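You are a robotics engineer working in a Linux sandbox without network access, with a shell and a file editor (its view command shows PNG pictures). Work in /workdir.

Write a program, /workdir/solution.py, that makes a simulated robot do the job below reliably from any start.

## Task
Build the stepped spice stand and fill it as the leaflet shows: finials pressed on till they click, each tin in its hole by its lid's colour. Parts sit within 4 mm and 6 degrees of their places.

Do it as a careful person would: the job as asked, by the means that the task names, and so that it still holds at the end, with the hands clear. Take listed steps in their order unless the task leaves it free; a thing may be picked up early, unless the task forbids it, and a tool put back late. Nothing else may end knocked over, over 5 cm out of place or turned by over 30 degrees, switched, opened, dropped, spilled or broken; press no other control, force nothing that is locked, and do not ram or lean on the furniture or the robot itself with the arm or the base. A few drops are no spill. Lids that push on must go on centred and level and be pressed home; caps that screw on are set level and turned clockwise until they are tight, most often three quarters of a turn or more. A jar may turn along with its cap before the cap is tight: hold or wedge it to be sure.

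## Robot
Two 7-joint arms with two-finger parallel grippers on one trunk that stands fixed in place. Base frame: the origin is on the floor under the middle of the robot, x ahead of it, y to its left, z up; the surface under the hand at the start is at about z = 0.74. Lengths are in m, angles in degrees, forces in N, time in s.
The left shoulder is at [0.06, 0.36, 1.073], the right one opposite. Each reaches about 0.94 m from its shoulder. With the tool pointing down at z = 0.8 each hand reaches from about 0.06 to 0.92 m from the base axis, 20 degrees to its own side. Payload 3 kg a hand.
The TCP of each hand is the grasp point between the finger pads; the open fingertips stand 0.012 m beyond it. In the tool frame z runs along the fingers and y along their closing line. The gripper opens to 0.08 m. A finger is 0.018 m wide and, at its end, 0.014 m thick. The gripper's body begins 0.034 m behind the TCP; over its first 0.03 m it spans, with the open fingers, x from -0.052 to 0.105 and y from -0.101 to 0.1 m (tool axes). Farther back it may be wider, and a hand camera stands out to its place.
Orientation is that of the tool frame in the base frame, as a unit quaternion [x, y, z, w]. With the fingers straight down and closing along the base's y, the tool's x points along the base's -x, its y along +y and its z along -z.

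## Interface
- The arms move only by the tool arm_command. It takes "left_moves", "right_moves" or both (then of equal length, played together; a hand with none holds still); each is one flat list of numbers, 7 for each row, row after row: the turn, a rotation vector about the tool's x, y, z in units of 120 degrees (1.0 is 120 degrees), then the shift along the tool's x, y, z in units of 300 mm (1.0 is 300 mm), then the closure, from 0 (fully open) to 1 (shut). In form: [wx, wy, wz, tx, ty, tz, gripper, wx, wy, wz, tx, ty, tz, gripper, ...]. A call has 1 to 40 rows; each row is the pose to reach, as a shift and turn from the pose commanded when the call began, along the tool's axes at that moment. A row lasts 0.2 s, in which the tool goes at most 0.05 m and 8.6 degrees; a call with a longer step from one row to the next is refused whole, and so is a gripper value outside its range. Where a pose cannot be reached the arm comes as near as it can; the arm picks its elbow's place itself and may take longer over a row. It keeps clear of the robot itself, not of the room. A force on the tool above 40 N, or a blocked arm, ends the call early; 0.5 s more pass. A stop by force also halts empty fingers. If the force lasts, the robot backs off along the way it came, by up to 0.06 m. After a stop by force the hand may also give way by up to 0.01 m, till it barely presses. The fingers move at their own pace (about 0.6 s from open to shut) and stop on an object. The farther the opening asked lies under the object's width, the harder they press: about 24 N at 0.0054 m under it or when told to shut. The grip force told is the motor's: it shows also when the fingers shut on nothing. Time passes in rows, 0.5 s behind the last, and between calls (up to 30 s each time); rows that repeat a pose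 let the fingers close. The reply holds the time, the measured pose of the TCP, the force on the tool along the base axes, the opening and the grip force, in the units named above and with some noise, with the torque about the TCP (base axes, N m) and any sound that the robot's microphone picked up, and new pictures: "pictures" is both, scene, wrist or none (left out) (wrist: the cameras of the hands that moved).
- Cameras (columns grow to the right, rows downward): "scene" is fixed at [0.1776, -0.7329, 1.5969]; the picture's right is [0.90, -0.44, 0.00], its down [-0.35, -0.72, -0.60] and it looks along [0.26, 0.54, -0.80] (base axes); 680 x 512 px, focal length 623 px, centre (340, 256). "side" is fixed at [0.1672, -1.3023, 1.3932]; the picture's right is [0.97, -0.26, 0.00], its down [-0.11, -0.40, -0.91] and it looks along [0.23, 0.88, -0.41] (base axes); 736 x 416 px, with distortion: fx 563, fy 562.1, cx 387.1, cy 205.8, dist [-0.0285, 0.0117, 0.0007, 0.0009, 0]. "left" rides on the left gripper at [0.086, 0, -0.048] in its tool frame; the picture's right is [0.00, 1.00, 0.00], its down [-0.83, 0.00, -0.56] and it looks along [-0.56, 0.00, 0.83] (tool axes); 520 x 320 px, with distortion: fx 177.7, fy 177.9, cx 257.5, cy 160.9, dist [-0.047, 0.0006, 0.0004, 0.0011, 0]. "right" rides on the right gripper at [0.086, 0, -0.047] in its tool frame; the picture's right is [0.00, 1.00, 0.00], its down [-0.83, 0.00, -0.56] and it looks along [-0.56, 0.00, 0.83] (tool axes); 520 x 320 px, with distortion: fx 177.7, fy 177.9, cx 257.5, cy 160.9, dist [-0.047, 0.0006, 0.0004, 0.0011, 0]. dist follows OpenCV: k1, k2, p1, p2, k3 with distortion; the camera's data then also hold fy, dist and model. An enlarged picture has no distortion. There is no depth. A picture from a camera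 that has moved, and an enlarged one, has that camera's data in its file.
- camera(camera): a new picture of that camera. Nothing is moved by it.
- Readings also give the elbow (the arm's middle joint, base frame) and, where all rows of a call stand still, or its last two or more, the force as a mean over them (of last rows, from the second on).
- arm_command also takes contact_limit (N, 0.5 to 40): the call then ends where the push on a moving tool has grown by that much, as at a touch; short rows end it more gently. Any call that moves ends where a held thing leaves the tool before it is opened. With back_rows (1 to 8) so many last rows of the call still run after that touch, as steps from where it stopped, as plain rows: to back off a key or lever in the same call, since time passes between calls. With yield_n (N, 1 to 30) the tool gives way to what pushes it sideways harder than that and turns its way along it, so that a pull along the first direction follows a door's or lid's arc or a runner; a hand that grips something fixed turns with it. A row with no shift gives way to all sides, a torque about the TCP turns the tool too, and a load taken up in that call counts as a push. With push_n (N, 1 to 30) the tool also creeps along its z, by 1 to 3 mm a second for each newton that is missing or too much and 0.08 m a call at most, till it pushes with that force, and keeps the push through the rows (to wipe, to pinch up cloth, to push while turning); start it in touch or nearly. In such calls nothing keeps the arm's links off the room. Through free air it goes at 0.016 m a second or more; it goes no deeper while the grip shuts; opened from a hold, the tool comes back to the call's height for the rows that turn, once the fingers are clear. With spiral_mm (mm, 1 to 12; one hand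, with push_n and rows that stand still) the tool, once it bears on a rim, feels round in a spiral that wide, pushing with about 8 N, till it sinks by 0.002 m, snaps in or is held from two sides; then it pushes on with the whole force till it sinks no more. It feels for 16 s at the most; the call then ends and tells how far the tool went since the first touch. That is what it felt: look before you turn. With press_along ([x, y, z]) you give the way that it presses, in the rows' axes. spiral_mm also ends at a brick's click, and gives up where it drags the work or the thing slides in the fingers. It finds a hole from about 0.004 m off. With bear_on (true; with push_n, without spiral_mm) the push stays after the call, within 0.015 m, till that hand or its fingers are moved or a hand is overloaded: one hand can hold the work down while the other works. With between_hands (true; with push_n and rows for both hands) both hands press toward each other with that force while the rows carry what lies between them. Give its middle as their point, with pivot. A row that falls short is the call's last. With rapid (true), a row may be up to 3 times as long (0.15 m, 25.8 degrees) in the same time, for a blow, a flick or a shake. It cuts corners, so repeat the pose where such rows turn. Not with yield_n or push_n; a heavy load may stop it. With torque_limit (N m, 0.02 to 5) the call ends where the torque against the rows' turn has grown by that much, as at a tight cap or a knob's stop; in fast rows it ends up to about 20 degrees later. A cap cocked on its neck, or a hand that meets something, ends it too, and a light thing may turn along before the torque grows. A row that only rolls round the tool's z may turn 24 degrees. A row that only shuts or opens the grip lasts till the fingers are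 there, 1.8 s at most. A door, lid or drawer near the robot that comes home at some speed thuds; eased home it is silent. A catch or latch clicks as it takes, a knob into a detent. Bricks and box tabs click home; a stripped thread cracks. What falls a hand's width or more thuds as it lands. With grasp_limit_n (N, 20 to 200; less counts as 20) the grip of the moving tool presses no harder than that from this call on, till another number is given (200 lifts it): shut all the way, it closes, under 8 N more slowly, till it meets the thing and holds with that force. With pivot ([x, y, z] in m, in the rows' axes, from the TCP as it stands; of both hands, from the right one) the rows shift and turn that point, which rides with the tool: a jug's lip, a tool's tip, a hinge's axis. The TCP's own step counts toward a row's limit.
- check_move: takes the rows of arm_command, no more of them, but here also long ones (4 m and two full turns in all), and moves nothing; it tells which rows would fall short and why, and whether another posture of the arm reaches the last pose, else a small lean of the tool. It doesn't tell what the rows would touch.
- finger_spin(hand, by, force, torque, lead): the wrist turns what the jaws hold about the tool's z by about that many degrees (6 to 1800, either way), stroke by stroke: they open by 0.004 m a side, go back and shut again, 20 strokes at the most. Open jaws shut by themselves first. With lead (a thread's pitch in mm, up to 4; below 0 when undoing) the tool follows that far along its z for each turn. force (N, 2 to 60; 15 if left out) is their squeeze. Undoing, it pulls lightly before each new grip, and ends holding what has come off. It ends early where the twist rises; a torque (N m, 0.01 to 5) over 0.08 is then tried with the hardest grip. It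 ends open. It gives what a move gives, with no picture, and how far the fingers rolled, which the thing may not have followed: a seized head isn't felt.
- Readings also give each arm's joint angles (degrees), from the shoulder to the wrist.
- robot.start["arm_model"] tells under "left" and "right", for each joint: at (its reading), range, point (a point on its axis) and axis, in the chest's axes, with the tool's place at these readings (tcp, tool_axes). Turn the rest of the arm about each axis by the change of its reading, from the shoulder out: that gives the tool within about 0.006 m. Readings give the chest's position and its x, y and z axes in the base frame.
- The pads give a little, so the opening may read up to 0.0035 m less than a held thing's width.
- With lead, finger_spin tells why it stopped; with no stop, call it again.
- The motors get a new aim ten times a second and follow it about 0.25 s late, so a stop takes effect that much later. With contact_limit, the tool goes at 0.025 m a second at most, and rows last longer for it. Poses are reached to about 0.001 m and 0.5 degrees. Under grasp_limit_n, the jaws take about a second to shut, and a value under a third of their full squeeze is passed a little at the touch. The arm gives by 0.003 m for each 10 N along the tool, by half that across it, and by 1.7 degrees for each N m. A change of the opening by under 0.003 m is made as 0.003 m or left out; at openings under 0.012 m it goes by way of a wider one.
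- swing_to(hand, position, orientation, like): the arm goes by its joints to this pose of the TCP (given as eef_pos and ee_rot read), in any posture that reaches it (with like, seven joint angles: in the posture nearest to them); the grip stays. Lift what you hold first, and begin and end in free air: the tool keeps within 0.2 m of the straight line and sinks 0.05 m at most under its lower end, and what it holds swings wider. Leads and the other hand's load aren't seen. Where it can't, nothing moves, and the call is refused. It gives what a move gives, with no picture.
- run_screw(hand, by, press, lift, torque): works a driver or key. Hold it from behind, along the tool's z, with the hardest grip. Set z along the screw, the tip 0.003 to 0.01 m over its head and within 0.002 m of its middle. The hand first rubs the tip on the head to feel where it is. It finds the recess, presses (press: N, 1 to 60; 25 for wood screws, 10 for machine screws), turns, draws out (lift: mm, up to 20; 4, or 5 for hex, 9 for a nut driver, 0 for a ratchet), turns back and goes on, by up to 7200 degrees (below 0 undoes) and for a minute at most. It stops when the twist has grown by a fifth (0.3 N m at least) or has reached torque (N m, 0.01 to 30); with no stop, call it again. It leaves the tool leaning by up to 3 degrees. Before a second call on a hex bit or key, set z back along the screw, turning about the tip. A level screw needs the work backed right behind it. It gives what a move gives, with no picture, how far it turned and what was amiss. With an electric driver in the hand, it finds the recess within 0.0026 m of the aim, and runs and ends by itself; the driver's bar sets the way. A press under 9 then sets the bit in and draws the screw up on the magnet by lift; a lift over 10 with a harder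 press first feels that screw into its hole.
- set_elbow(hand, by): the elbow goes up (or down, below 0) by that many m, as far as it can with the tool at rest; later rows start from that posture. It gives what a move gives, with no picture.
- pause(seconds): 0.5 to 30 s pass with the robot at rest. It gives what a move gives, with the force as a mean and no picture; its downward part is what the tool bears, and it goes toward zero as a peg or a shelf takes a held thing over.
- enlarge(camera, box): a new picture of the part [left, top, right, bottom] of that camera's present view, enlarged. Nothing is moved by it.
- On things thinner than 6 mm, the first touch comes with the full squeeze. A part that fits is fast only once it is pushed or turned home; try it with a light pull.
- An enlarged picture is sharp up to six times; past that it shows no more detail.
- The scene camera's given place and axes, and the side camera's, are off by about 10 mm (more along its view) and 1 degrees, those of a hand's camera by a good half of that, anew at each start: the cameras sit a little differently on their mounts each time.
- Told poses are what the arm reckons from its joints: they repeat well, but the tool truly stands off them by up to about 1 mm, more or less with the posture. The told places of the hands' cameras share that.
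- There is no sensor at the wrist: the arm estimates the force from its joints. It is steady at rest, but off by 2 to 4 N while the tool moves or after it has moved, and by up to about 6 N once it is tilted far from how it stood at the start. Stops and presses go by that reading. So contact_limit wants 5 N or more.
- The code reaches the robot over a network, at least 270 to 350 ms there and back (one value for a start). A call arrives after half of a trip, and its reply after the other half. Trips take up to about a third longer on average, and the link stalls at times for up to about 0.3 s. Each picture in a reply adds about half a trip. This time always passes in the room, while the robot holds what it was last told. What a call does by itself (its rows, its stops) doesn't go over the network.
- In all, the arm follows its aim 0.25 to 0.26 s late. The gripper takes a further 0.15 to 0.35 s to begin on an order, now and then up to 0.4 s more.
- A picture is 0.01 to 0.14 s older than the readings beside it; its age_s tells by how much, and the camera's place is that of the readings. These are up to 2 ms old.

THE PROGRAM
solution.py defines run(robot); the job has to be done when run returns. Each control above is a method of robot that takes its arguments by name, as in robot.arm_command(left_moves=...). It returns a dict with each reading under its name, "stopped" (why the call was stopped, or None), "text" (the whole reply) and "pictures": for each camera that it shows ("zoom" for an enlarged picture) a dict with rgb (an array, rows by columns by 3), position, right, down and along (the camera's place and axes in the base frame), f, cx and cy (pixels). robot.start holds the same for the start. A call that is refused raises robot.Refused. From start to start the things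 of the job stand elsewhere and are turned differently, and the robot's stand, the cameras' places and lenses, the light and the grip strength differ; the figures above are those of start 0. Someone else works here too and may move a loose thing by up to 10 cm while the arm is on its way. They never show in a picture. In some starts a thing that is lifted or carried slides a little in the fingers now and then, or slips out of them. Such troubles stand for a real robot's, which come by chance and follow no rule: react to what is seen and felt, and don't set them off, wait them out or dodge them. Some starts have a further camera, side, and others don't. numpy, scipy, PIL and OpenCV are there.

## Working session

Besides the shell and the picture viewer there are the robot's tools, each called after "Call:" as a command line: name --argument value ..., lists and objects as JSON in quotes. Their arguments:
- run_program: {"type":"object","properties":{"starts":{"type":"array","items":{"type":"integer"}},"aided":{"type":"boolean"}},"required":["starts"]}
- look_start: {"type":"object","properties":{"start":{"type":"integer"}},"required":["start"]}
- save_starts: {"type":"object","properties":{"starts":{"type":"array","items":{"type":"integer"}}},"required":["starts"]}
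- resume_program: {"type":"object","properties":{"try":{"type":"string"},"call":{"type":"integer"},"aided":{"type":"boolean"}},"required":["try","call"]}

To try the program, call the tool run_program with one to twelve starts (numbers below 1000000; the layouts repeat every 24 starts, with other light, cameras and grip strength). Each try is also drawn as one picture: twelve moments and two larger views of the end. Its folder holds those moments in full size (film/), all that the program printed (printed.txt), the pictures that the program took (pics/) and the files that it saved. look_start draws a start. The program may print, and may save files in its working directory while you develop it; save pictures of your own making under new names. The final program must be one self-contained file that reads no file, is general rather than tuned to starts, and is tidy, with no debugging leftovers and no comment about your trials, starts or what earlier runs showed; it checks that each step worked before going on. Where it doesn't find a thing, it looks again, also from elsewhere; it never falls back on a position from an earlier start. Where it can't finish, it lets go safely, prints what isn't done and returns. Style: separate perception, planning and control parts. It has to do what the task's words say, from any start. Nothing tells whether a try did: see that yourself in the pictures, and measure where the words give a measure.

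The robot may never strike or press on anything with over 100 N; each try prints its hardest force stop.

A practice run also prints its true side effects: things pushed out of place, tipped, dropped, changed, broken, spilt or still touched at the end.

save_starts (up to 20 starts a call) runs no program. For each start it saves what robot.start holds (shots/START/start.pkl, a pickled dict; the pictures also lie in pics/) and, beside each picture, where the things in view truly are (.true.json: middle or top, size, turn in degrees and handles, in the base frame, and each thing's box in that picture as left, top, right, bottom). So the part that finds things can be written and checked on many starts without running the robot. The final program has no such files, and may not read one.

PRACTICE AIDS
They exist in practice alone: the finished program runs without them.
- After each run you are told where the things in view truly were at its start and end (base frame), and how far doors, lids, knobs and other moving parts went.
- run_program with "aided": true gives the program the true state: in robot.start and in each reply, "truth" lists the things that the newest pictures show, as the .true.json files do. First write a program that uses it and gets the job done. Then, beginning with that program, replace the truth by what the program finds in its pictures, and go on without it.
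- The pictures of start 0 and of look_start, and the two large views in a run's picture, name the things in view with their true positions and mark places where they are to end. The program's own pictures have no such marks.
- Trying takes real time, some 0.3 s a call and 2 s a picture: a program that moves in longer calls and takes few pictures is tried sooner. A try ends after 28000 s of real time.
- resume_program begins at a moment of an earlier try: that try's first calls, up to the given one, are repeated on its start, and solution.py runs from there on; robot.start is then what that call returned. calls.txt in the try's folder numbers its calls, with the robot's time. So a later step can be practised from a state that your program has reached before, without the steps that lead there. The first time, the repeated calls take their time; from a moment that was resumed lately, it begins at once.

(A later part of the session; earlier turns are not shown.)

Call:
run_program --starts '[1,2,3,5,6,7,8,9]'

```text
start 1: the program ran to its end; ended at 1341 s after 702 calls; force stops 0; side effects: sr nigella on the floor; picture: runs/015_start1/film.png
truly, at the start (base frame, m): rack plinth middle [0.456, -0.049, 0.769], turned -91.0 degrees; stepped side middle [0.442, -0.249, 0.799], turned -91.0 degrees; stepped side middle [0.441, -0.299, 0.799], turned -91.0 degrees; riser block middle [0.503, -0.449, 0.768], turned -152.0 degrees; holed rail middle [0.589, -0.052, 0.756], turned -91.0 degrees; holed rail middle [0.675, -0.054, 0.756], turned -91.0 degrees; basil tin middle [0.611, 0.161, 0.792], turned -106.0 degrees; caraway tin middle [0.454, 0.247, 0.792], turned -56.0 degrees; chilli tin middle [0.533, 0.255, 0.792], turned -87.0 degrees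; fennel tin middle [0.703, 0.15, 0.792], turned 94.0 degrees; juniper tin middle [0.371, 0.261, 0.792], turned -168.0 degrees; mace tin middle [0.537, 0.19, 0.792], turned -21.0 degrees; mustard tin middle [0.7, 0.26, 0.792], turned 25.0 degrees; nigella tin middle [0.413, 0.15, 0.792], turned 90.0 degrees; sesame tin middle [0.613, 0.254, 0.792], turned 132.0 degrees; sumac tin middle [0.475, 0.164, 0.792], turned -106.0 degrees
truly, at the end (base frame, m): rack plinth middle [0.455, -0.049, 0.769], turned -91.0 degrees; stepped side middle [0.457, 0.089, 0.807], turned -91.0 degrees; stepped side middle [0.452, -0.186, 0.807], turned -91.0 degrees; riser block middle [0.485, -0.049, 0.789], turned -91.0 degrees; holed rail middle [0.485, -0.049, 0.841], turned 89.0 degrees; holed rail middle [0.424, -0.048, 0.806], turned -91.0 degrees; basil tin middle [0.486, 0.054, 0.847], turned -107.0 degrees; caraway tin middle [0.486, 0.003, 0.847], turned -72.0 degrees; chilli tin middle [0.484, -0.049, 0.847], turned -164.0 degrees; fennel tin middle [0.484, -0.1, 0.847], turned 48.0 degrees; juniper tin middle [0.483, -0.15, 0.847], turned 147.0 degrees; mace tin middle [0.425, 0.054, 0.812], turned -112.0 degrees; mustard tin middle [0.424, 0.003, 0.812], turned 24.0 degrees; nigella tin middle [0.167, 0.194, 0.018], turned -122.0 degrees; sesame tin middle [0.613, 0.254, 0.792], turned 132.0 degrees; sumac tin middle [0.475, 0.164, 0.792], turned -106.0 degrees
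red tin: the red tin isn't in the fingers as it was
red tin: the red tin isn't in the fingers as it was
red tin: the red tin isn't in the fingers as it was
teal tin: the teal tin isn't in the fingers as it was
black tin: the black tin slipped out of the fingers
black tin: the black tin isn't in sight
black tin: the black tin isn't in sight
black tin: the black tin isn't in sight
black tin: the black tin isn't in sight
black tin: the black tin isn't in sight
seated 16 t 1341.1 cpu 191

start 2: the program ran to its end; ended at 781 s after 386 calls; force stops 0; side effects: none; picture: runs/015_start2/film.png
truly, at the start (base frame, m): rack plinth middle [0.361, -0.088, 0.769], turned -87.0 degrees; stepped side middle [0.36, -0.288, 0.799], turned -87.0 degrees; stepped side middle [0.363, -0.338, 0.799], turned -87.0 degrees; riser block middle [0.399, -0.49, 0.767], turned 155.0 degrees; holed rail middle [0.494, -0.082, 0.756], turned -87.0 degrees; holed rail middle [0.58, -0.078, 0.756], turned -87.0 degrees; basil tin middle [0.501, 0.119, 0.792], turned -143.0 degrees; caraway tin middle [0.342, 0.292, 0.758], turned -179.0 degrees; chilli tin middle [0.432, 0.195, 0.792], turned -68.0 degrees; fennel tin middle [0.58, 0.108, 0.792], turned -153.0 degrees; juniper tin middle [0.268, 0.209, 0.792], turned 87.0 degrees; mace tin middle [0.435, 0.129, 0.792], turned -68.0 degrees; mustard tin middle [0.561, 0.232, 0.792], turned 1.0 degrees; nigella tin middle [0.299, 0.122, 0.792], turned -85.0 degrees; sesame tin middle [0.499, 0.199, 0.792], turned -68.0 degrees; sumac tin middle [0.358, 0.134, 0.792], turned -98.0 degrees
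truly, at the end (base frame, m): rack plinth middle [0.361, -0.087, 0.769], turned -87.0 degrees; stepped side middle [0.356, 0.05, 0.807], turned -87.0 degrees; stepped side middle [0.368, -0.224, 0.807], turned -87.0 degrees; riser block middle [0.392, -0.085, 0.789], turned -88.0 degrees; holed rail middle [0.393, -0.085, 0.841], turned 93.0 degrees; holed rail middle [0.331, -0.088, 0.806], turned -87.0 degrees; basil tin middle [0.389, 0.018, 0.847], turned -171.0 degrees; caraway tin middle [0.391, -0.033, 0.847], turned -137.0 degrees; chilli tin middle [0.393, -0.084, 0.847], turned -111.0 degrees; fennel tin middle [0.396, -0.136, 0.847], turned 180.0 degrees; juniper tin middle [0.398, -0.186, 0.847], turned 44.0 degrees; mace tin middle [0.326, 0.014, 0.812], turned -156.0 degrees; mustard tin middle [0.329, -0.037, 0.812], turned -131.0 degrees; nigella tin middle [0.331, -0.087, 0.812], turned -112.0 degrees; sesame tin middle [0.333, -0.139, 0.812], turned -111.0 degrees; sumac tin middle [0.335, -0.189, 0.812], turned -126.0 degrees
blue tin: the left hand didn't get through: out of reach
blue tin: the left hand didn't get through: out of reach
blue tin: the left hand didn't get through: out of reach
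blue tin: the left hand didn't get through: out of reach
yellow tin: the yellow tin isn't in the fingers as it was
yellow tin: the yellow tin isn't in the fingers as it was
seated 19 t 780.4 cpu 66

start 3: the program ran to its end; ended at 763 s after 383 calls; force stops 0; side effects: none; picture: runs/015_start3/film.png
truly, at the start (base frame, m): rack plinth middle [0.408, -0.043, 0.769], turned -90.0 degrees; stepped side middle [0.399, -0.243, 0.799], turned -90.0 degrees; stepped side middle [0.4, -0.293, 0.799], turned -90.0 degrees; riser block middle [0.57, -0.391, 0.769], turned -6.0 degrees; holed rail middle [0.541, -0.042, 0.756], turned -90.0 degrees; holed rail middle [0.627, -0.041, 0.756], turned -90.0 degrees; basil tin middle [0.564, 0.154, 0.792], turned -136.0 degrees; caraway tin middle [0.421, 0.237, 0.792], turned -88.0 degrees; chilli tin middle [0.49, 0.341, 0.758], turned -178.0 degrees; fennel tin middle [0.625, 0.172, 0.792], turned -105.0 degrees; juniper tin middle [0.327, 0.291, 0.78], turned 39.0 degrees; mace tin middle [0.489, 0.171, 0.792], turned -71.0 degrees; mustard tin middle [0.625, 0.239, 0.792], turned -105.0 degrees; nigella tin middle [0.332, 0.21, 0.792], turned -160.0 degrees; sesame tin middle [0.557, 0.239, 0.792], turned -71.0 degrees; sumac tin middle [0.403, 0.167, 0.792], turned -139.0 degrees
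truly, at the end (base frame, m): rack plinth middle [0.408, -0.043, 0.769], turned -90.0 degrees; stepped side middle [0.408, 0.094, 0.807], turned -90.0 degrees; stepped side middle [0.41, -0.18, 0.807], turned -90.0 degrees; riser block middle [0.44, -0.043, 0.789], turned 90.0 degrees; holed rail middle [0.44, -0.043, 0.841], turned 90.0 degrees; holed rail middle [0.378, -0.042, 0.806], turned -90.0 degrees; basil tin middle [0.44, 0.058, 0.847], turned -90.0 degrees; caraway tin middle [0.441, 0.008, 0.847], turned -102.0 degrees; chilli tin middle [0.441, -0.043, 0.847], turned -62.0 degrees; fennel tin middle [0.44, -0.095, 0.847], turned -144.0 degrees; juniper tin middle [0.442, -0.146, 0.847], turned 9.0 degrees; mace tin middle [0.377, 0.059, 0.812], turned -160.0 degrees; mustard tin middle [0.377, 0.009, 0.812], turned -89.0 degrees; nigella tin middle [0.379, -0.042, 0.812], turned 141.0 degrees; sesame tin middle [0.378, -0.093, 0.812], turned -55.0 degrees; sumac tin middle [0.379, -0.146, 0.812], turned -165.0 degrees
red tin: the red tin slipped out of the fingers
teal tin: the teal tin slipped out of the fingers
teal tin: the teal tin isn't in the fingers as it was
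teal tin: the teal tin isn't in the fingers as it was
purple tin: the purple tin slipped out of the fingers
seated 19 t 762.8 cpu 68

start 5: the program ran to its end; ended at 695 s after 336 calls; force stops 0; side effects: none; picture: runs/015_start5/film.png
truly, at the start (base frame, m): rack plinth middle [0.459, -0.086, 0.769], turned -92.0 degrees; stepped side middle [0.442, -0.285, 0.799], turned -92.0 degrees; stepped side middle [0.441, -0.335, 0.799], turned -92.0 degrees; riser block middle [0.537, -0.458, 0.769], turned 158.0 degrees; holed rail middle [0.591, -0.09, 0.756], turned -92.0 degrees; holed rail middle [0.677, -0.093, 0.756], turned -92.0 degrees; basil tin middle [0.616, 0.122, 0.792], turned -107.0 degrees; caraway tin middle [0.471, 0.287, 0.758], turned 53.0 degrees; chilli tin middle [0.554, 0.291, 0.758], turned 179.0 degrees; fennel tin middle [0.684, 0.12, 0.792], turned -107.0 degrees; juniper tin middle [0.39, 0.202, 0.792], turned 132.0 degrees; mace tin middle [0.542, 0.112, 0.792], turned -133.0 degrees; mustard tin middle [0.684, 0.196, 0.792], turned 55.0 degrees; nigella tin middle [0.372, 0.133, 0.792], turned 160.0 degrees; sesame tin middle [0.618, 0.189, 0.792], turned -73.0 degrees; sumac tin middle [0.461, 0.12, 0.792], turned -12.0 degrees
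truly, at the end (base frame, m): rack plinth middle [0.459, -0.086, 0.769], turned -92.0 degrees; stepped side middle [0.455, -0.223, 0.807], turned -92.0 degrees; stepped side middle [0.464, 0.051, 0.807], turned -92.0 degrees; riser block middle [0.491, -0.086, 0.789], turned -92.0 degrees; holed rail middle [0.491, -0.087, 0.841], turned 88.0 degrees; holed rail middle [0.429, -0.085, 0.806], turned -92.0 degrees; basil tin middle [0.495, 0.014, 0.847], turned -64.0 degrees; caraway tin middle [0.492, -0.035, 0.847], turned -62.0 degrees; chilli tin middle [0.491, -0.086, 0.847], turned 21.0 degrees; fennel tin middle [0.49, -0.138, 0.847], turned -64.0 degrees; juniper tin middle [0.489, -0.189, 0.847], turned 100.0 degrees; mace tin middle [0.432, 0.018, 0.812], turned 135.0 degrees; mustard tin middle [0.431, -0.033, 0.812], turned 68.0 degrees; nigella tin middle [0.43, -0.084, 0.812], turned 113.0 degrees; sesame tin middle [0.428, -0.135, 0.812], turned -149.0 degrees; sumac tin middle [0.426, -0.187, 0.812], turned -44.0 degrees
teal tin: the teal tin isn't in the fingers as it was
seated 19 t 695.3 cpu 58

start 6: the program ran to its end; ended at 640 s after 313 calls; force stops 0; side effects: none; picture: runs/015_start6/film.png
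truly, at the start (base frame, m): rack plinth middle [0.354, -0.156, 0.769], turned -91.0 degrees; stepped side middle [0.34, -0.356, 0.799], turned -91.0 degrees; stepped side middle [0.339, -0.406, 0.799], turned -91.0 degrees; riser block middle [0.524, -0.519, 0.769], turned 5.0 degrees; holed rail middle [0.487, -0.158, 0.756], turned -91.0 degrees; holed rail middle [0.573, -0.16, 0.756], turned -91.0 degrees; basil tin middle [0.509, 0.054, 0.792], turned -106.0 degrees; caraway tin middle [0.369, 0.144, 0.792], turned 152.0 degrees; chilli tin middle [0.432, 0.151, 0.792], turned -81.0 degrees; fennel tin middle [0.583, 0.09, 0.792], turned 170.0 degrees; juniper tin middle [0.271, 0.155, 0.792], turned 110.0 degrees; mace tin middle [0.441, 0.056, 0.792], turned -72.0 degrees; mustard tin middle [0.615, 0.207, 0.758], turned 1.0 degrees; nigella tin middle [0.305, 0.058, 0.792], turned -89.0 degrees; sesame tin middle [0.538, 0.152, 0.792], turned -26.0 degrees; sumac tin middle [0.382, 0.059, 0.792], turned 107.0 degrees
truly, at the end (base frame, m): rack plinth middle [0.354, -0.156, 0.769], turned -91.0 degrees; stepped side middle [0.351, -0.293, 0.807], turned -91.0 degrees; stepped side middle [0.357, -0.019, 0.807], turned -91.0 degrees; riser block middle [0.384, -0.156, 0.789], turned 89.0 degrees; holed rail middle [0.385, -0.157, 0.841], turned 89.0 degrees; holed rail middle [0.324, -0.156, 0.806], turned -91.0 degrees; basil tin middle [0.387, -0.056, 0.847], turned -62.0 degrees; caraway tin middle [0.386, -0.107, 0.847], turned 90.0 degrees; chilli tin middle [0.385, -0.158, 0.847], turned -112.0 degrees; fennel tin middle [0.384, -0.209, 0.847], turned 153.0 degrees; juniper tin middle [0.383, -0.26, 0.847], turned 48.0 degrees; mace tin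 middle [0.326, -0.054, 0.812], turned 167.0 degrees; mustard tin middle [0.325, -0.105, 0.812], turned -161.0 degrees; nigella tin middle [0.324, -0.155, 0.812], turned -135.0 degrees; sesame tin middle [0.323, -0.206, 0.812], turned -87.0 degrees; sumac tin middle [0.322, -0.257, 0.812], turned 30.0 degrees
seated 19 t 640.0 cpu 56

start 7: the program ran to its end; ended at 615 s after 314 calls; force stops 0; side effects: none; picture: runs/015_start7/film.png
truly, at the start (base frame, m): rack plinth middle [0.421, -0.104, 0.769], turned -87.0 degrees; stepped side middle [0.423, -0.304, 0.799], turned -87.0 degrees; stepped side middle [0.426, -0.354, 0.799], turned -87.0 degrees; riser block middle [0.539, -0.481, 0.769], turned -31.0 degrees; holed rail middle [0.554, -0.096, 0.756], turned -87.0 degrees; holed rail middle [0.64, -0.091, 0.756], turned -87.0 degrees; basil tin middle [0.596, 0.092, 0.792], turned 178.0 degrees; caraway tin middle [0.428, 0.2, 0.792], turned -12.0 degrees; chilli tin middle [0.488, 0.181, 0.792], turned -68.0 degrees; fennel tin middle [0.65, 0.104, 0.792], turned -80.0 degrees; juniper tin middle [0.32, 0.273, 0.758], turned -177.0 degrees; mace tin middle [0.492, 0.114, 0.792], turned -68.0 degrees; mustard tin middle [0.654, 0.175, 0.792], turned 148.0 degrees; nigella tin middle [0.356, 0.106, 0.792], turned -85.0 degrees; sesame tin middle [0.554, 0.214, 0.792], turned 168.0 degrees; sumac tin middle [0.424, 0.11, 0.792], turned -102.0 degrees
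truly, at the end (base frame, m): rack plinth middle [0.422, -0.104, 0.769], turned -87.0 degrees; stepped side middle [0.431, -0.241, 0.807], turned -87.0 degrees; stepped side middle [0.415, 0.033, 0.807], turned -87.0 degrees; riser block middle [0.454, -0.103, 0.789], turned 93.0 degrees; holed rail middle [0.455, -0.103, 0.841], turned 93.0 degrees; holed rail middle [0.393, -0.106, 0.806], turned -87.0 degrees; basil tin middle [0.45, -0.001, 0.847], turned -148.0 degrees; caraway tin middle [0.452, -0.052, 0.847], turned -53.0 degrees; chilli tin middle [0.455, -0.104, 0.847], turned -64.0 degrees; fennel tin middle [0.458, -0.155, 0.847], turned -107.0 degrees; juniper tin middle [0.461, -0.204, 0.847], turned -3.0 degrees; mace tin middle [0.388, -0.004, 0.812], turned -34.0 degrees; mustard tin middle [0.39, -0.054, 0.812], turned 166.0 degrees; nigella tin middle [0.394, -0.105, 0.812], turned -126.0 degrees; sesame tin middle [0.397, -0.156, 0.812], turned 97.0 degrees; sumac tin middle [0.4, -0.207, 0.812], turned -158.0 degrees
front left finial: the finial isn't where it was
seated 19 t 615.2 cpu 55

start 8: the program ran to its end; ended at 758 s after 383 calls; force stops 0; side effects: none; picture: runs/015_start8/film.png
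truly, at the start (base frame, m): rack plinth middle [0.426, -0.09, 0.769], turned -88.0 degrees; stepped side middle [0.421, -0.291, 0.799], turned -88.0 degrees; stepped side middle [0.423, -0.341, 0.799], turned -88.0 degrees; riser block middle [0.506, -0.495, 0.767], turned -24.0 degrees; holed rail middle [0.559, -0.087, 0.756], turned -88.0 degrees; holed rail middle [0.645, -0.084, 0.756], turned -88.0 degrees; basil tin middle [0.57, 0.127, 0.792], turned -103.0 degrees; caraway tin middle [0.433, 0.19, 0.792], turned -86.0 degrees; chilli tin middle [0.489, 0.212, 0.792], turned -33.0 degrees; fennel tin middle [0.638, 0.129, 0.792], turned -103.0 degrees; juniper tin middle [0.35, 0.222, 0.792], turned -159.0 degrees; mace tin middle [0.502, 0.125, 0.792], turned -69.0 degrees; mustard tin middle [0.637, 0.196, 0.792], turned -103.0 degrees; nigella tin middle [0.367, 0.121, 0.792], turned -86.0 degrees; sesame tin middle [0.579, 0.214, 0.792], turned -82.0 degrees; sumac tin middle [0.435, 0.123, 0.792], turned -103.0 degrees
truly, at the end (base frame, m): rack plinth middle [0.426, -0.09, 0.769], turned -88.0 degrees; stepped side middle [0.431, -0.228, 0.807], turned -88.0 degrees; stepped side middle [0.421, 0.047, 0.807], turned -88.0 degrees; riser block middle [0.457, -0.09, 0.789], turned 92.0 degrees; holed rail middle [0.457, -0.09, 0.841], turned 92.0 degrees; holed rail middle [0.395, -0.091, 0.806], turned -88.0 degrees; basil tin middle [0.454, 0.012, 0.847], turned -71.0 degrees; caraway tin middle [0.456, -0.04, 0.847], turned -84.0 degrees; chilli tin middle [0.458, -0.091, 0.847], turned -61.0 degrees; fennel tin middle [0.46, -0.141, 0.847], turned -54.0 degrees; juniper tin middle [0.462, -0.192, 0.847], turned 158.0 degrees; mace tin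 middle [0.391, 0.012, 0.812], turned -48.0 degrees; mustard tin middle [0.394, -0.04, 0.812], turned -87.0 degrees; nigella tin middle [0.397, -0.09, 0.812], turned -129.0 degrees; sesame tin middle [0.398, -0.141, 0.812], turned -156.0 degrees; sumac tin middle [0.399, -0.194, 0.812], turned 128.0 degrees
left side: the stepped side slipped out of the fingers
right side: the stepped side slipped out of the fingers
teal tin: the teal tin slipped out of the fingers
teal tin: the teal tin isn't in the fingers as it was
orange tin: the orange tin slipped out of the fingers
purple tin: the purple tin slipped out of the fingers
seated 19 t 757.9 cpu 74

start 9: the program ran to its end; ended at 782 s after 408 calls; force stops 0; side effects: none; picture: runs/015_start9/film.png
truly, at the start (base frame, m): rack plinth middle [0.433, -0.044, 0.769], turned -91.0 degrees; stepped side middle [0.42, -0.244, 0.799], turned -91.0 degrees; stepped side middle [0.419, -0.294, 0.799], turned -91.0 degrees; riser block middle [0.433, -0.451, 0.764], turned 180.0 degrees; holed rail middle [0.566, -0.046, 0.756], turned -91.0 degrees; holed rail middle [0.652, -0.048, 0.756], turned -91.0 degrees; basil tin middle [0.588, 0.166, 0.792], turned -106.0 degrees; caraway tin middle [0.453, 0.236, 0.792], turned -89.0 degrees; chilli tin middle [0.521, 0.234, 0.792], turned -72.0 degrees; fennel tin middle [0.656, 0.165, 0.792], turned -106.0 degrees; juniper tin middle [0.368, 0.253, 0.792], turned -6.0 degrees; mace tin middle [0.52, 0.167, 0.792], turned -72.0 degrees; mustard tin middle [0.683, 0.232, 0.792], turned 153.0 degrees; nigella tin middle [0.384, 0.17, 0.792], turned -89.0 degrees; sesame tin middle [0.589, 0.233, 0.792], turned -72.0 degrees; sumac tin middle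 [0.452, 0.169, 0.792], turned -106.0 degrees
truly, at the end (base frame, m): rack plinth middle [0.434, -0.044, 0.769], turned -91.0 degrees; stepped side middle [0.437, 0.093, 0.807], turned -91.0 degrees; stepped side middle [0.432, -0.181, 0.807], turned -91.0 degrees; riser block middle [0.466, -0.045, 0.789], turned -91.0 degrees; holed rail middle [0.466, -0.044, 0.841], turned 89.0 degrees; holed rail middle [0.404, -0.043, 0.806], turned -91.0 degrees; basil tin middle [0.469, 0.057, 0.847], turned -62.0 degrees; caraway tin middle [0.469, 0.007, 0.847], turned -120.0 degrees; chilli tin middle [0.468, -0.044, 0.847], turned -118.0 degrees; fennel tin middle [0.467, -0.095, 0.847], turned 43.0 degrees; juniper tin middle [0.466, -0.146, 0.847], turned -38.0 degrees; mace tin middle [0.405, 0.059, 0.812], turned -163.0 degrees; mustard tin middle [0.405, 0.008, 0.812], turned 167.0 degrees; nigella tin middle [0.405, -0.043, 0.812], turned -165.0 degrees; sesame tin middle [0.404, -0.094, 0.812], turned -148.0 degrees; sumac tin middle [0.403, -0.145, 0.812], turned -167.0 degrees
riser: the fingers met something on their way to the riser block
riser: the fingers met something on their way to the riser block
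riser: the fingers met something on their way to the riser block
riser: the fingers met something on their way to the riser block
riser: the fingers met something on their way to the riser block
teal tin: the teal tin isn't in the fingers as it was
teal tin: the teal tin isn't in the fingers as it was
teal tin: the teal tin isn't in the fingers as it was
seated 19 t 781.5 cpu 60
```

```bash
cd /workdir; wc -l dev/src/*.py; cat dev/src/60_job.py
```

```text
  101 dev/src/00_geometry.py
  246 dev/src/10_models.py
  206 dev/src/20_vision.py
  314 dev/src/30_search.py
  236 dev/src/40_planning.py
  133 dev/src/50_control.py
  348 dev/src/60_job.py
 1584 total


# ======================================================================================
# The job
# ======================================================================================

def patch(middle, half_x, half_y, height=0.0):
    """Points that span a piece of the table."""
    return np.asarray(middle) + np.array(list(product((-half_x, 0, half_x), (-half_y, 0, half_y), (0, height))))


def close_ups(things, margin):
    """Sets of points for pictures of things of one shape: one set or, if they are long, one for each end."""
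    shape = things[0].shape
    low, high = shape.low - margin, shape.high + margin
    spans = [(low[1], -0.04), (0.04, high[1])] if high[1] > 0.1 else [(low[1], high[1])]
    boxes = [list(product((low[0], high[0]), span, (low[2], high[2]))) for span in spans]
    return [np.vstack([transform(thing.pose, box) for thing in things]) for box in boxes]


class Job:
    ATTEMPTS = 6

    def __init__(self, robot):
        self.scene, self.seats = Scene(), []
        self.hands = {name: Hand(robot, name) for name in ("right", "left")}
        self.arms = [hand.arm for hand in self.hands.values()]
        self.out, self.failed = set(self.hands), []

    @property
    def plinth(self):
        return self.scene.stand[0]

    # ---------------------------------------------------------------- moving

    def hand_for(self, point):
        """The hand on a point's side; near the middle, the one that is at work."""
        return max(self.hands.values(), key=lambda hand: bool(hand.load) + hand.arm.side * point[1] + 0.2 * (hand.name in self.out))

    def go(self, hand, pose):
        """Take a hand to a pose, clear of all known things and with the other hand out of the way."""
        for other in self.hands.values():
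            if other is not hand:
                self.park(other)
        self.out.add(hand.name)
        self.move(hand, pose)

    def move(self, hand, pose):
        apart = [hand.load.thing] if hand.load else []
        opening = max(hand.opening, hand.FULL_OPENING * (1 - hand.closure))
        hand.travel(Clearance(self.scene, *apart).route(hand.arm, hand.pose, pose, opening, hand.load))

    def park(self, hand):
        if hand.name in self.out:
            self.move(hand, tool_pose((0.36, 0.56 * hand.arm.side, 1.08), 0))
            self.out.remove(hand.name)

    def look_from(self, hand, camera, heading, tilt, *patches):
        self.go(hand, hand.stance_to_see(np.asarray(camera), heading, tilt))
        return [hand.look(points) for points in patches]

    # ---------------------------------------------------------------- looking round

    def find_plinth(self):
        hand = self.hands["right"]
        for x, y in ((0.42, -0.12), (0.5, 0.1), (0.5, -0.3), (0.32, 0.0)):
            middle = np.array([x + 0.1, y, MAT_Z])
            views = self.look_from(hand, (x, y, 1.22), 0, 18, patch(middle, 0.28, 0.42))
            self.scene.find(PLINTH, TopView(views, middle[:2], (0.28, 0.35)), blur=6 * MM)
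            if self.scene.things:
                self.scene.stand = self.scene.things[:1]
                return views
        raise Trouble("no plinth in sight")

    def circle_plinth(self, hand):
        """Views of the plinth from all round and from far to the hand's side, to calibrate its camera by."""
        middle, side, views = place_of(self.plinth.pose), hand.arm.side, []
        for heading, tilt, slant in ((20, 10, 15), (-50, 28, 0), (-110, 0, 28), (-170, 22, 8)):
            camera = middle + 0.29 * (UP - np.tan(np.radians(slant)) * turn(z=side * heading)[:3, 0])
            views += self.look_from(hand, camera, side * heading, tilt, patch(middle + (0.02, 0, 0), 0.1, 0.17, 0.02))
        for y in (0.15, 0.37):
            patches = [patch(middle + (x, side * (0.1 + y / 2), 0), 0.14, 0.22, 0.08) for x in (-0.02, 0.2)]
            views += self.look_from(hand, middle + (0.02, side * y, 0.38), 0, 18, *patches)
        return views

    def calibrate(self, hand, views, spread):
        """Find the camera's true mount, and which way round the plinth stands."""
        fit([Group([self.plinth], spread)], views, [], 12 * MM, hand.eye)
        _, plinth = self.scene.weigh(self.plinth, views, MM)
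        self.plinth.pose = plinth.pose
        if credit(self.plinth, views, []) < LIKELY:
            raise Trouble(f"the {hand.name} camera doesn't show the plinth clearly")

    def survey(self):
        """Find all things, calibrate both cameras and read the leaflet."""
        scene, right, left = self.scene, self.hands["right"], self.hands["left"]
        views = self.find_plinth()
        views += self.circle_plinth(right)
        self.calibrate(right, views, (15, 15, 0.3, 0.05, 0.05, 3))
        self.read_order(right)
        views += self.circle_plinth(left)
        self.calibrate(left, [view for view in views if view.eye is left.eye], (0.5, 0.5, 0.1, 0.05, 0.05, 0.3))
        middle, half = self.plinth.middle[:2] + (0.08, -0.04), (0.3, 0.56)
        scene.mat = find_mat(views, middle, half)
        high = [view for view in views if place_of(view.pose)[2] > 1.1]
        self.find_missing(high, TopView(high, middle, half, scene.loose(LEAFLET)))
        for hand in self.hands.values():
            groups = [Group([thing], scene.looseness(thing)) for thing in scene.things]
            fit(groups, [view for view in views if view.eye is hand.eye], [], 1.5 * MM, hand.eye)

    def read_order(self, hand):
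        """Find the leaflet behind the plinth and take the places of the tins from it."""
        middle, views = place_of(self.plinth.pose), []
        for y in (-0.16, -0.03, -0.3, 0.12):
            views += self.look_from(hand, middle + (0.12, y, 0.36), 0, 8, patch(middle + (0.35, y, 0), 0.07, 0.24, 0.08))
            if len(views) > 1:
                self.scene.find(LEAFLET, TopView(views, middle[:2] + (0.35, -0.1), (0.12, 0.42)))
                for colours in filter(None, (read_leaflet(leaflet, views) for leaflet in self.scene.loose(LEAFLET))):
                    self.seats = stand_seats(colours)
                    return
        raise Trouble("the leaflet can't be read")

    def find_missing(self, views, top):
        for shape in self.scene.KIT:
            self.scene.find(shape, top)
        self.scene.name_tins(views)

    def inspect(self, spot):
        """Look at the things round a point from three sides, and bring the scene up to date there."""
        hand, middle, views = self.hand_for(spot), np.array([*spot[:2], MAT_Z]), []
        for x, y in ((-0.1, -0.09), (0.02, 0.0), (-0.1, 0.09)):
            views += self.look_from(hand, middle + (x, y, 0.38), 0, 18, patch(middle, 0.17, 0.2, 0.06))
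        top = TopView(views, middle[:2], (0.19, 0.22), self.scene.loose(LEAFLET) + ([hand.load.thing] if hand.load else []))
        self.scene.review(top)
        self.find_missing(views, top)

    def search(self, near):
        """Look round a point, and then all over the table for as long as a part is missing."""
        self.inspect(near)
        zones = [place_of(self.plinth.pose) + (x, y, 0) for x in (-0.03, 0.22) for y in (-0.5, -0.24, 0.02, 0.28, 0.5)]
        for zone in sorted(zones, key=lambda zone: norm(zone[:2] - near[:2])):
            if any(map(self.scene.missing, self.scene.PARTS)):
                self.inspect(zone)

    # ---------------------------------------------------------------- handling

    def take(self, plan):
        """Look at a thing from close by, and grip it."""
        hand, thing, grip = self.hands[plan.arm.name], plan.thing, plan.grip
        back = max(0.0, thing.corners[:, 2].max() - plan.take[2, 3]) + 30 * MM
        hand.closure = 1 - grip.wide / hand.FULL_OPENING
        self.go(hand, shift(z=back) @ plan.take)
        held_as, place = inverse(thing.pose) @ plan.take, thing.middle
        views = [hand.look(points) for points in close_ups([thing], 22 * MM)]
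        if self.scene.settle(thing, views, 3 * MM) < LIKELY:
            self.scene.things.remove(thing)
            raise Trouble(f"the {thing.name} isn't where it was", place)
        if thing.shape is TIN and not self.scene.confirm_colour(thing, views):
            raise Trouble(f"the tin has a {thing.colour} lid", place)
        tool = thing.pose @ held_as
        if hand.creep([shift(z=back - 8 * MM) @ tool, tool], 5 * MM, 10)["stopped"]:
            raise Trouble(f"the fingers met something on their way to the {thing.name}", place)
        hand.set_opening(0.0)
        if not -5 * MM < hand.opening - grip.width < 3 * MM:
            hand.set_opening(grip.wide)
            raise Trouble(f"the fingers missed the {thing.name}", place)
        hand.load = Load(thing, inverse(tool) @ thing.pose, grip.width)
        return hand

    def sight(self, hand, seat, blur):
        """Measure in the same pictures how the hand holds its part and where the stand is."""
        thing, scene = hand.load.thing, self.scene
        guides = [guide.thing for guide, _ in seat.guides]
        goal = Thing(thing.shape, nearest_alike(seat.goal(self.plinth), thing.shape, thing.pose))
        views = [hand.look(points) for points in close_ups([thing, goal], 20 * MM)]
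        groups = [Group([thing], (3, 0.7, 1.5, 0.7, 4, 0.7), views[-1].tool), Group(scene.stand, (2, 2, 0.3, 0.05, 0.05, 0.5))]
        fit(groups, views, scene.things, blur)
        if guides:
            fit([Group([guide], (0.5, 0.5, 0.1, 0.2, 0.2, 0.2)) for guide in guides], views, scene.things, 0.7 * MM)
        if credit(thing, views, scene.things) < 0.4:
            raise Trouble(f"the {thing.name} isn't in the fingers as it was", thing.middle)
        hand.load.pose = inverse(views[-1].tool) @ thing.pose

    def insert(self, hand, seat, leave):
        """Line the held part up over its place and lower it home, feeling for the hole if it misses."""
        def tool_at(height):
            goal = nearest_alike(seat.goal(self.plinth), seat.shape, leave @ hand.load.pose)
            return shift(z=height) @ goal @ inverse(hand.load.pose)

        def height():
            return hand.load.thing.pose[2, 3] - seat.goal(self.plinth)[2, 3]

        rest = (leave @ hand.load.pose)[2, 3] - seat.goal(self.plinth)[2, 3]
        rest = rest if rest > 1.5 * MM and seat.fall else 0.0
        overview = 90 * MM if seat.shape is RISER else seat.entry + 25 * MM
        self.go(hand, tool_at(overview))
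        for _ in range(3):
            self.sight(hand, seat, 3 * MM)
            hand.travel([tool_at(seat.entry + 5 * MM)], 15 * MM)
            self.sight(hand, seat, MM)
            end = tool_at(rest or -5 * MM)
            hand.creep([tool_at(seat.entry + 2 * MM), end], 2.5 * MM, 7)
            if height() > rest + 4 * MM:
                hand.feel_in()
                if rest + 4 * MM < height() < seat.entry - 3 * MM:
                    hand.creep([shift(z=end[2, 3] - hand.pose[2, 3]) @ hand.pose], 2.5 * MM, 10)
            if height() < rest + 4 * MM:
                return
            hand.travel([shift(z=overview - height()) @ hand.pose], 15 * MM)
        raise Trouble(f"the {seat.name} doesn't go into its place", hand.load.thing.middle)

    def press(self, hand, finial):
        """Press a finial that stands on its pin with the shut fingertips, till it clicks."""
        hand.closure = 1.0
        tips = shift(z=FINIAL_HEIGHT * MM + FINGERTIPS) @ FINGERS_DOWN
        _, touch, _ = best_stance(Clearance(self.scene, finial), hand.arm, frame(place_of(finial.pose)), FINIAL, tips, 0.0)
        for force in (20, 30):
            self.go(hand, shift(z=12 * MM) @ touch)
            hand.set_opening(0.0)
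            hand.creep([shift(z=-22 * MM) @ touch], 1.5 * MM, force)
            if hand.clicked:
                break
        hand.closure = 0.7
        hand.travel([shift(z=20 * MM) @ touch], 15 * MM)

    def set_down(self, hand, leave):
        """Lower the held thing till it stands, and let go of it."""
        self.go(hand, shift(z=20 * MM) @ leave)
        hand.creep([shift(z=-10 * MM) @ leave], 2.5 * MM, 7)
        self.let_go(hand)

    def let_go(self, hand):
        """Open the fingers a little and lift them clear."""
        thing, width = hand.load.thing, hand.load.width
        hand.load = None
        hand.set_opening(width + 2 * RELEASE_GAP)
        rise = max(0.0, thing.corners[:, 2].max() - hand.pose[2, 3]) + 35 * MM
        hand.travel([shift(z=rise) @ hand.aim.pose], 15 * MM)

    def seated(self, hand, seat, thing):
        """Check from above that a part sits in its place."""
        scene = self.scene
        thing.pose = nearest_alike(seat.goal(self.plinth), seat.shape, thing.pose)
        views = [hand.look(points) for points in close_ups([thing], 22 * MM)]
        groups = [Group(scene.stand, (1, 1, 0.3, 0.05, 0.05, 0.3)), Group([thing], (1, 1, 0.7, 0.5, 0.5, 0.5))]
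        fit(groups, views, scene.things, 1.5 * MM)
        return credit(thing, views, scene.things) > 0.45 and seat.holds(thing, self.plinth)

    # ---------------------------------------------------------------- the steps

    def qualms(self, arm, grip):
        """What speaks against an arm and a grip: that the arm is parked, or that they have failed before."""
        return 1.0 * (arm.name not in self.out) + 0.7 * self.failed.count((arm, grip))

    def plan_for(self, seat):
        """The best transfer of a loose part straight to its seat, or None."""
        grips = [grip for grip in GRIPS[seat.shape] if not grip.leans]
        return cheapest(plan_transfer(self.scene, self.arms, thing, seat.goal(self.plinth), seat.fall, grips, self.qualms)
                        for thing in self.candidates(seat))

    def candidates(self, seat):
        return [thing for thing in self.scene.loose(seat.shape) if thing.colour == seat.colour]

    def stand_up(self, seat):
        """Put a part that lies, or can't be gripped as its seat needs it, upright on a free spot."""
        for thing in self.candidates(seat):
            spots = free_spots(self.scene, thing, thing.middle)[:40]
            plan = cheapest(plan_transfer(self.scene, self.arms, thing, spot, 0.0, GRIPS[thing.shape], self.qualms) for spot in spots[::3])
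            if plan:
                self.failed.append((plan.arm, plan.grip))
                self.set_down(self.take(plan), plan.leave)
                return
        raise Trouble(f"no way to take the {seat.name}", self.candidates(seat)[0].middle)

    def carry_to(self, seat):
        """Bring a loose part to its seat, by way of a free spot if need be. Returns the hand and the part."""
        if not self.candidates(seat):
            raise Trouble(f"the {seat.name} isn't in sight", self.plinth.middle)
        plan = self.plan_for(seat)
        if plan is None:
            self.stand_up(seat)
            plan = self.plan_for(seat)
        if plan is None:
            raise Trouble(f"no way to bring the {seat.name} to its place", self.plinth.middle)
        self.failed.append((plan.arm, plan.grip))
        hand = self.take(plan)
        hand.clicked = False
        self.insert(hand, seat, plan.leave)
        self.let_go(hand)
        if not self.seated(hand, seat, plan.thing):
            raise Trouble(f"the {seat.name} doesn't sit in its place", plan.thing.middle)
        return hand, plan.thing

    def bring(self, seat):
        there = [thing for thing in self.candidates(seat) if seat.holds(thing, self.plinth)]
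        hand, thing = (self.hand_for(there[0].middle), there[0]) if there else self.carry_to(seat)
        if seat.shape is FINIAL and (there or not hand.clicked):
            self.press(hand, thing)
            if not self.seated(hand, seat, thing):
                raise Trouble(f"the {seat.name} came off its pin", thing.middle)
            if not hand.clicked:
                print(f"{seat.name}: pressed hard, but no click was heard")
        seat.thing = thing
        self.scene.stand.append(thing)

    def empty_hands(self):
        """Put what a hand still holds on a free spot, and forget where a thing is that has slipped out."""
        for hand in self.hands.values():
            if hand.load and hand.opening < hand.load.width - 6 * MM:
                self.scene.things.remove(hand.load.thing)
                hand.load = None
            if hand.load:
                load, clearance = hand.load, Clearance(self.scene, hand.load.thing)
                for spot in free_spots(self.scene, load.thing, load.thing.middle):
                    cost, leave, _ = best_stance(clearance, hand.arm, spot, load.thing.shape, inverse(load.pose), load.width + 2 * RELEASE_GAP)
                    if cost < np.inf:
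                        self.set_down(hand, leave)
                        break

    def fill(self, seat):
        """Bring a part to its seat; after any trouble, empty the hands, look round and begin again."""
        self.failed, place = [], None
        for _ in range(self.ATTEMPTS):
            try:
                if place is not None:
                    self.empty_hands()
                    self.search(place)
                self.bring(seat)
                return True
            except Trouble as trouble:
                print(f"{seat.name}: {trouble}")
                place = trouble.place
        return False

    def run(self):
        self.survey()
        if any(map(self.scene.missing, self.scene.PARTS)):
            self.search(self.plinth.middle + (0.05, 0.3, 0))
        for seat in self.seats:
            if not self.fill(seat):
                break
        self.empty_hands()
        for hand in self.hands.values():
            self.park(hand)


def run(robot):
    Job(robot).run()
```

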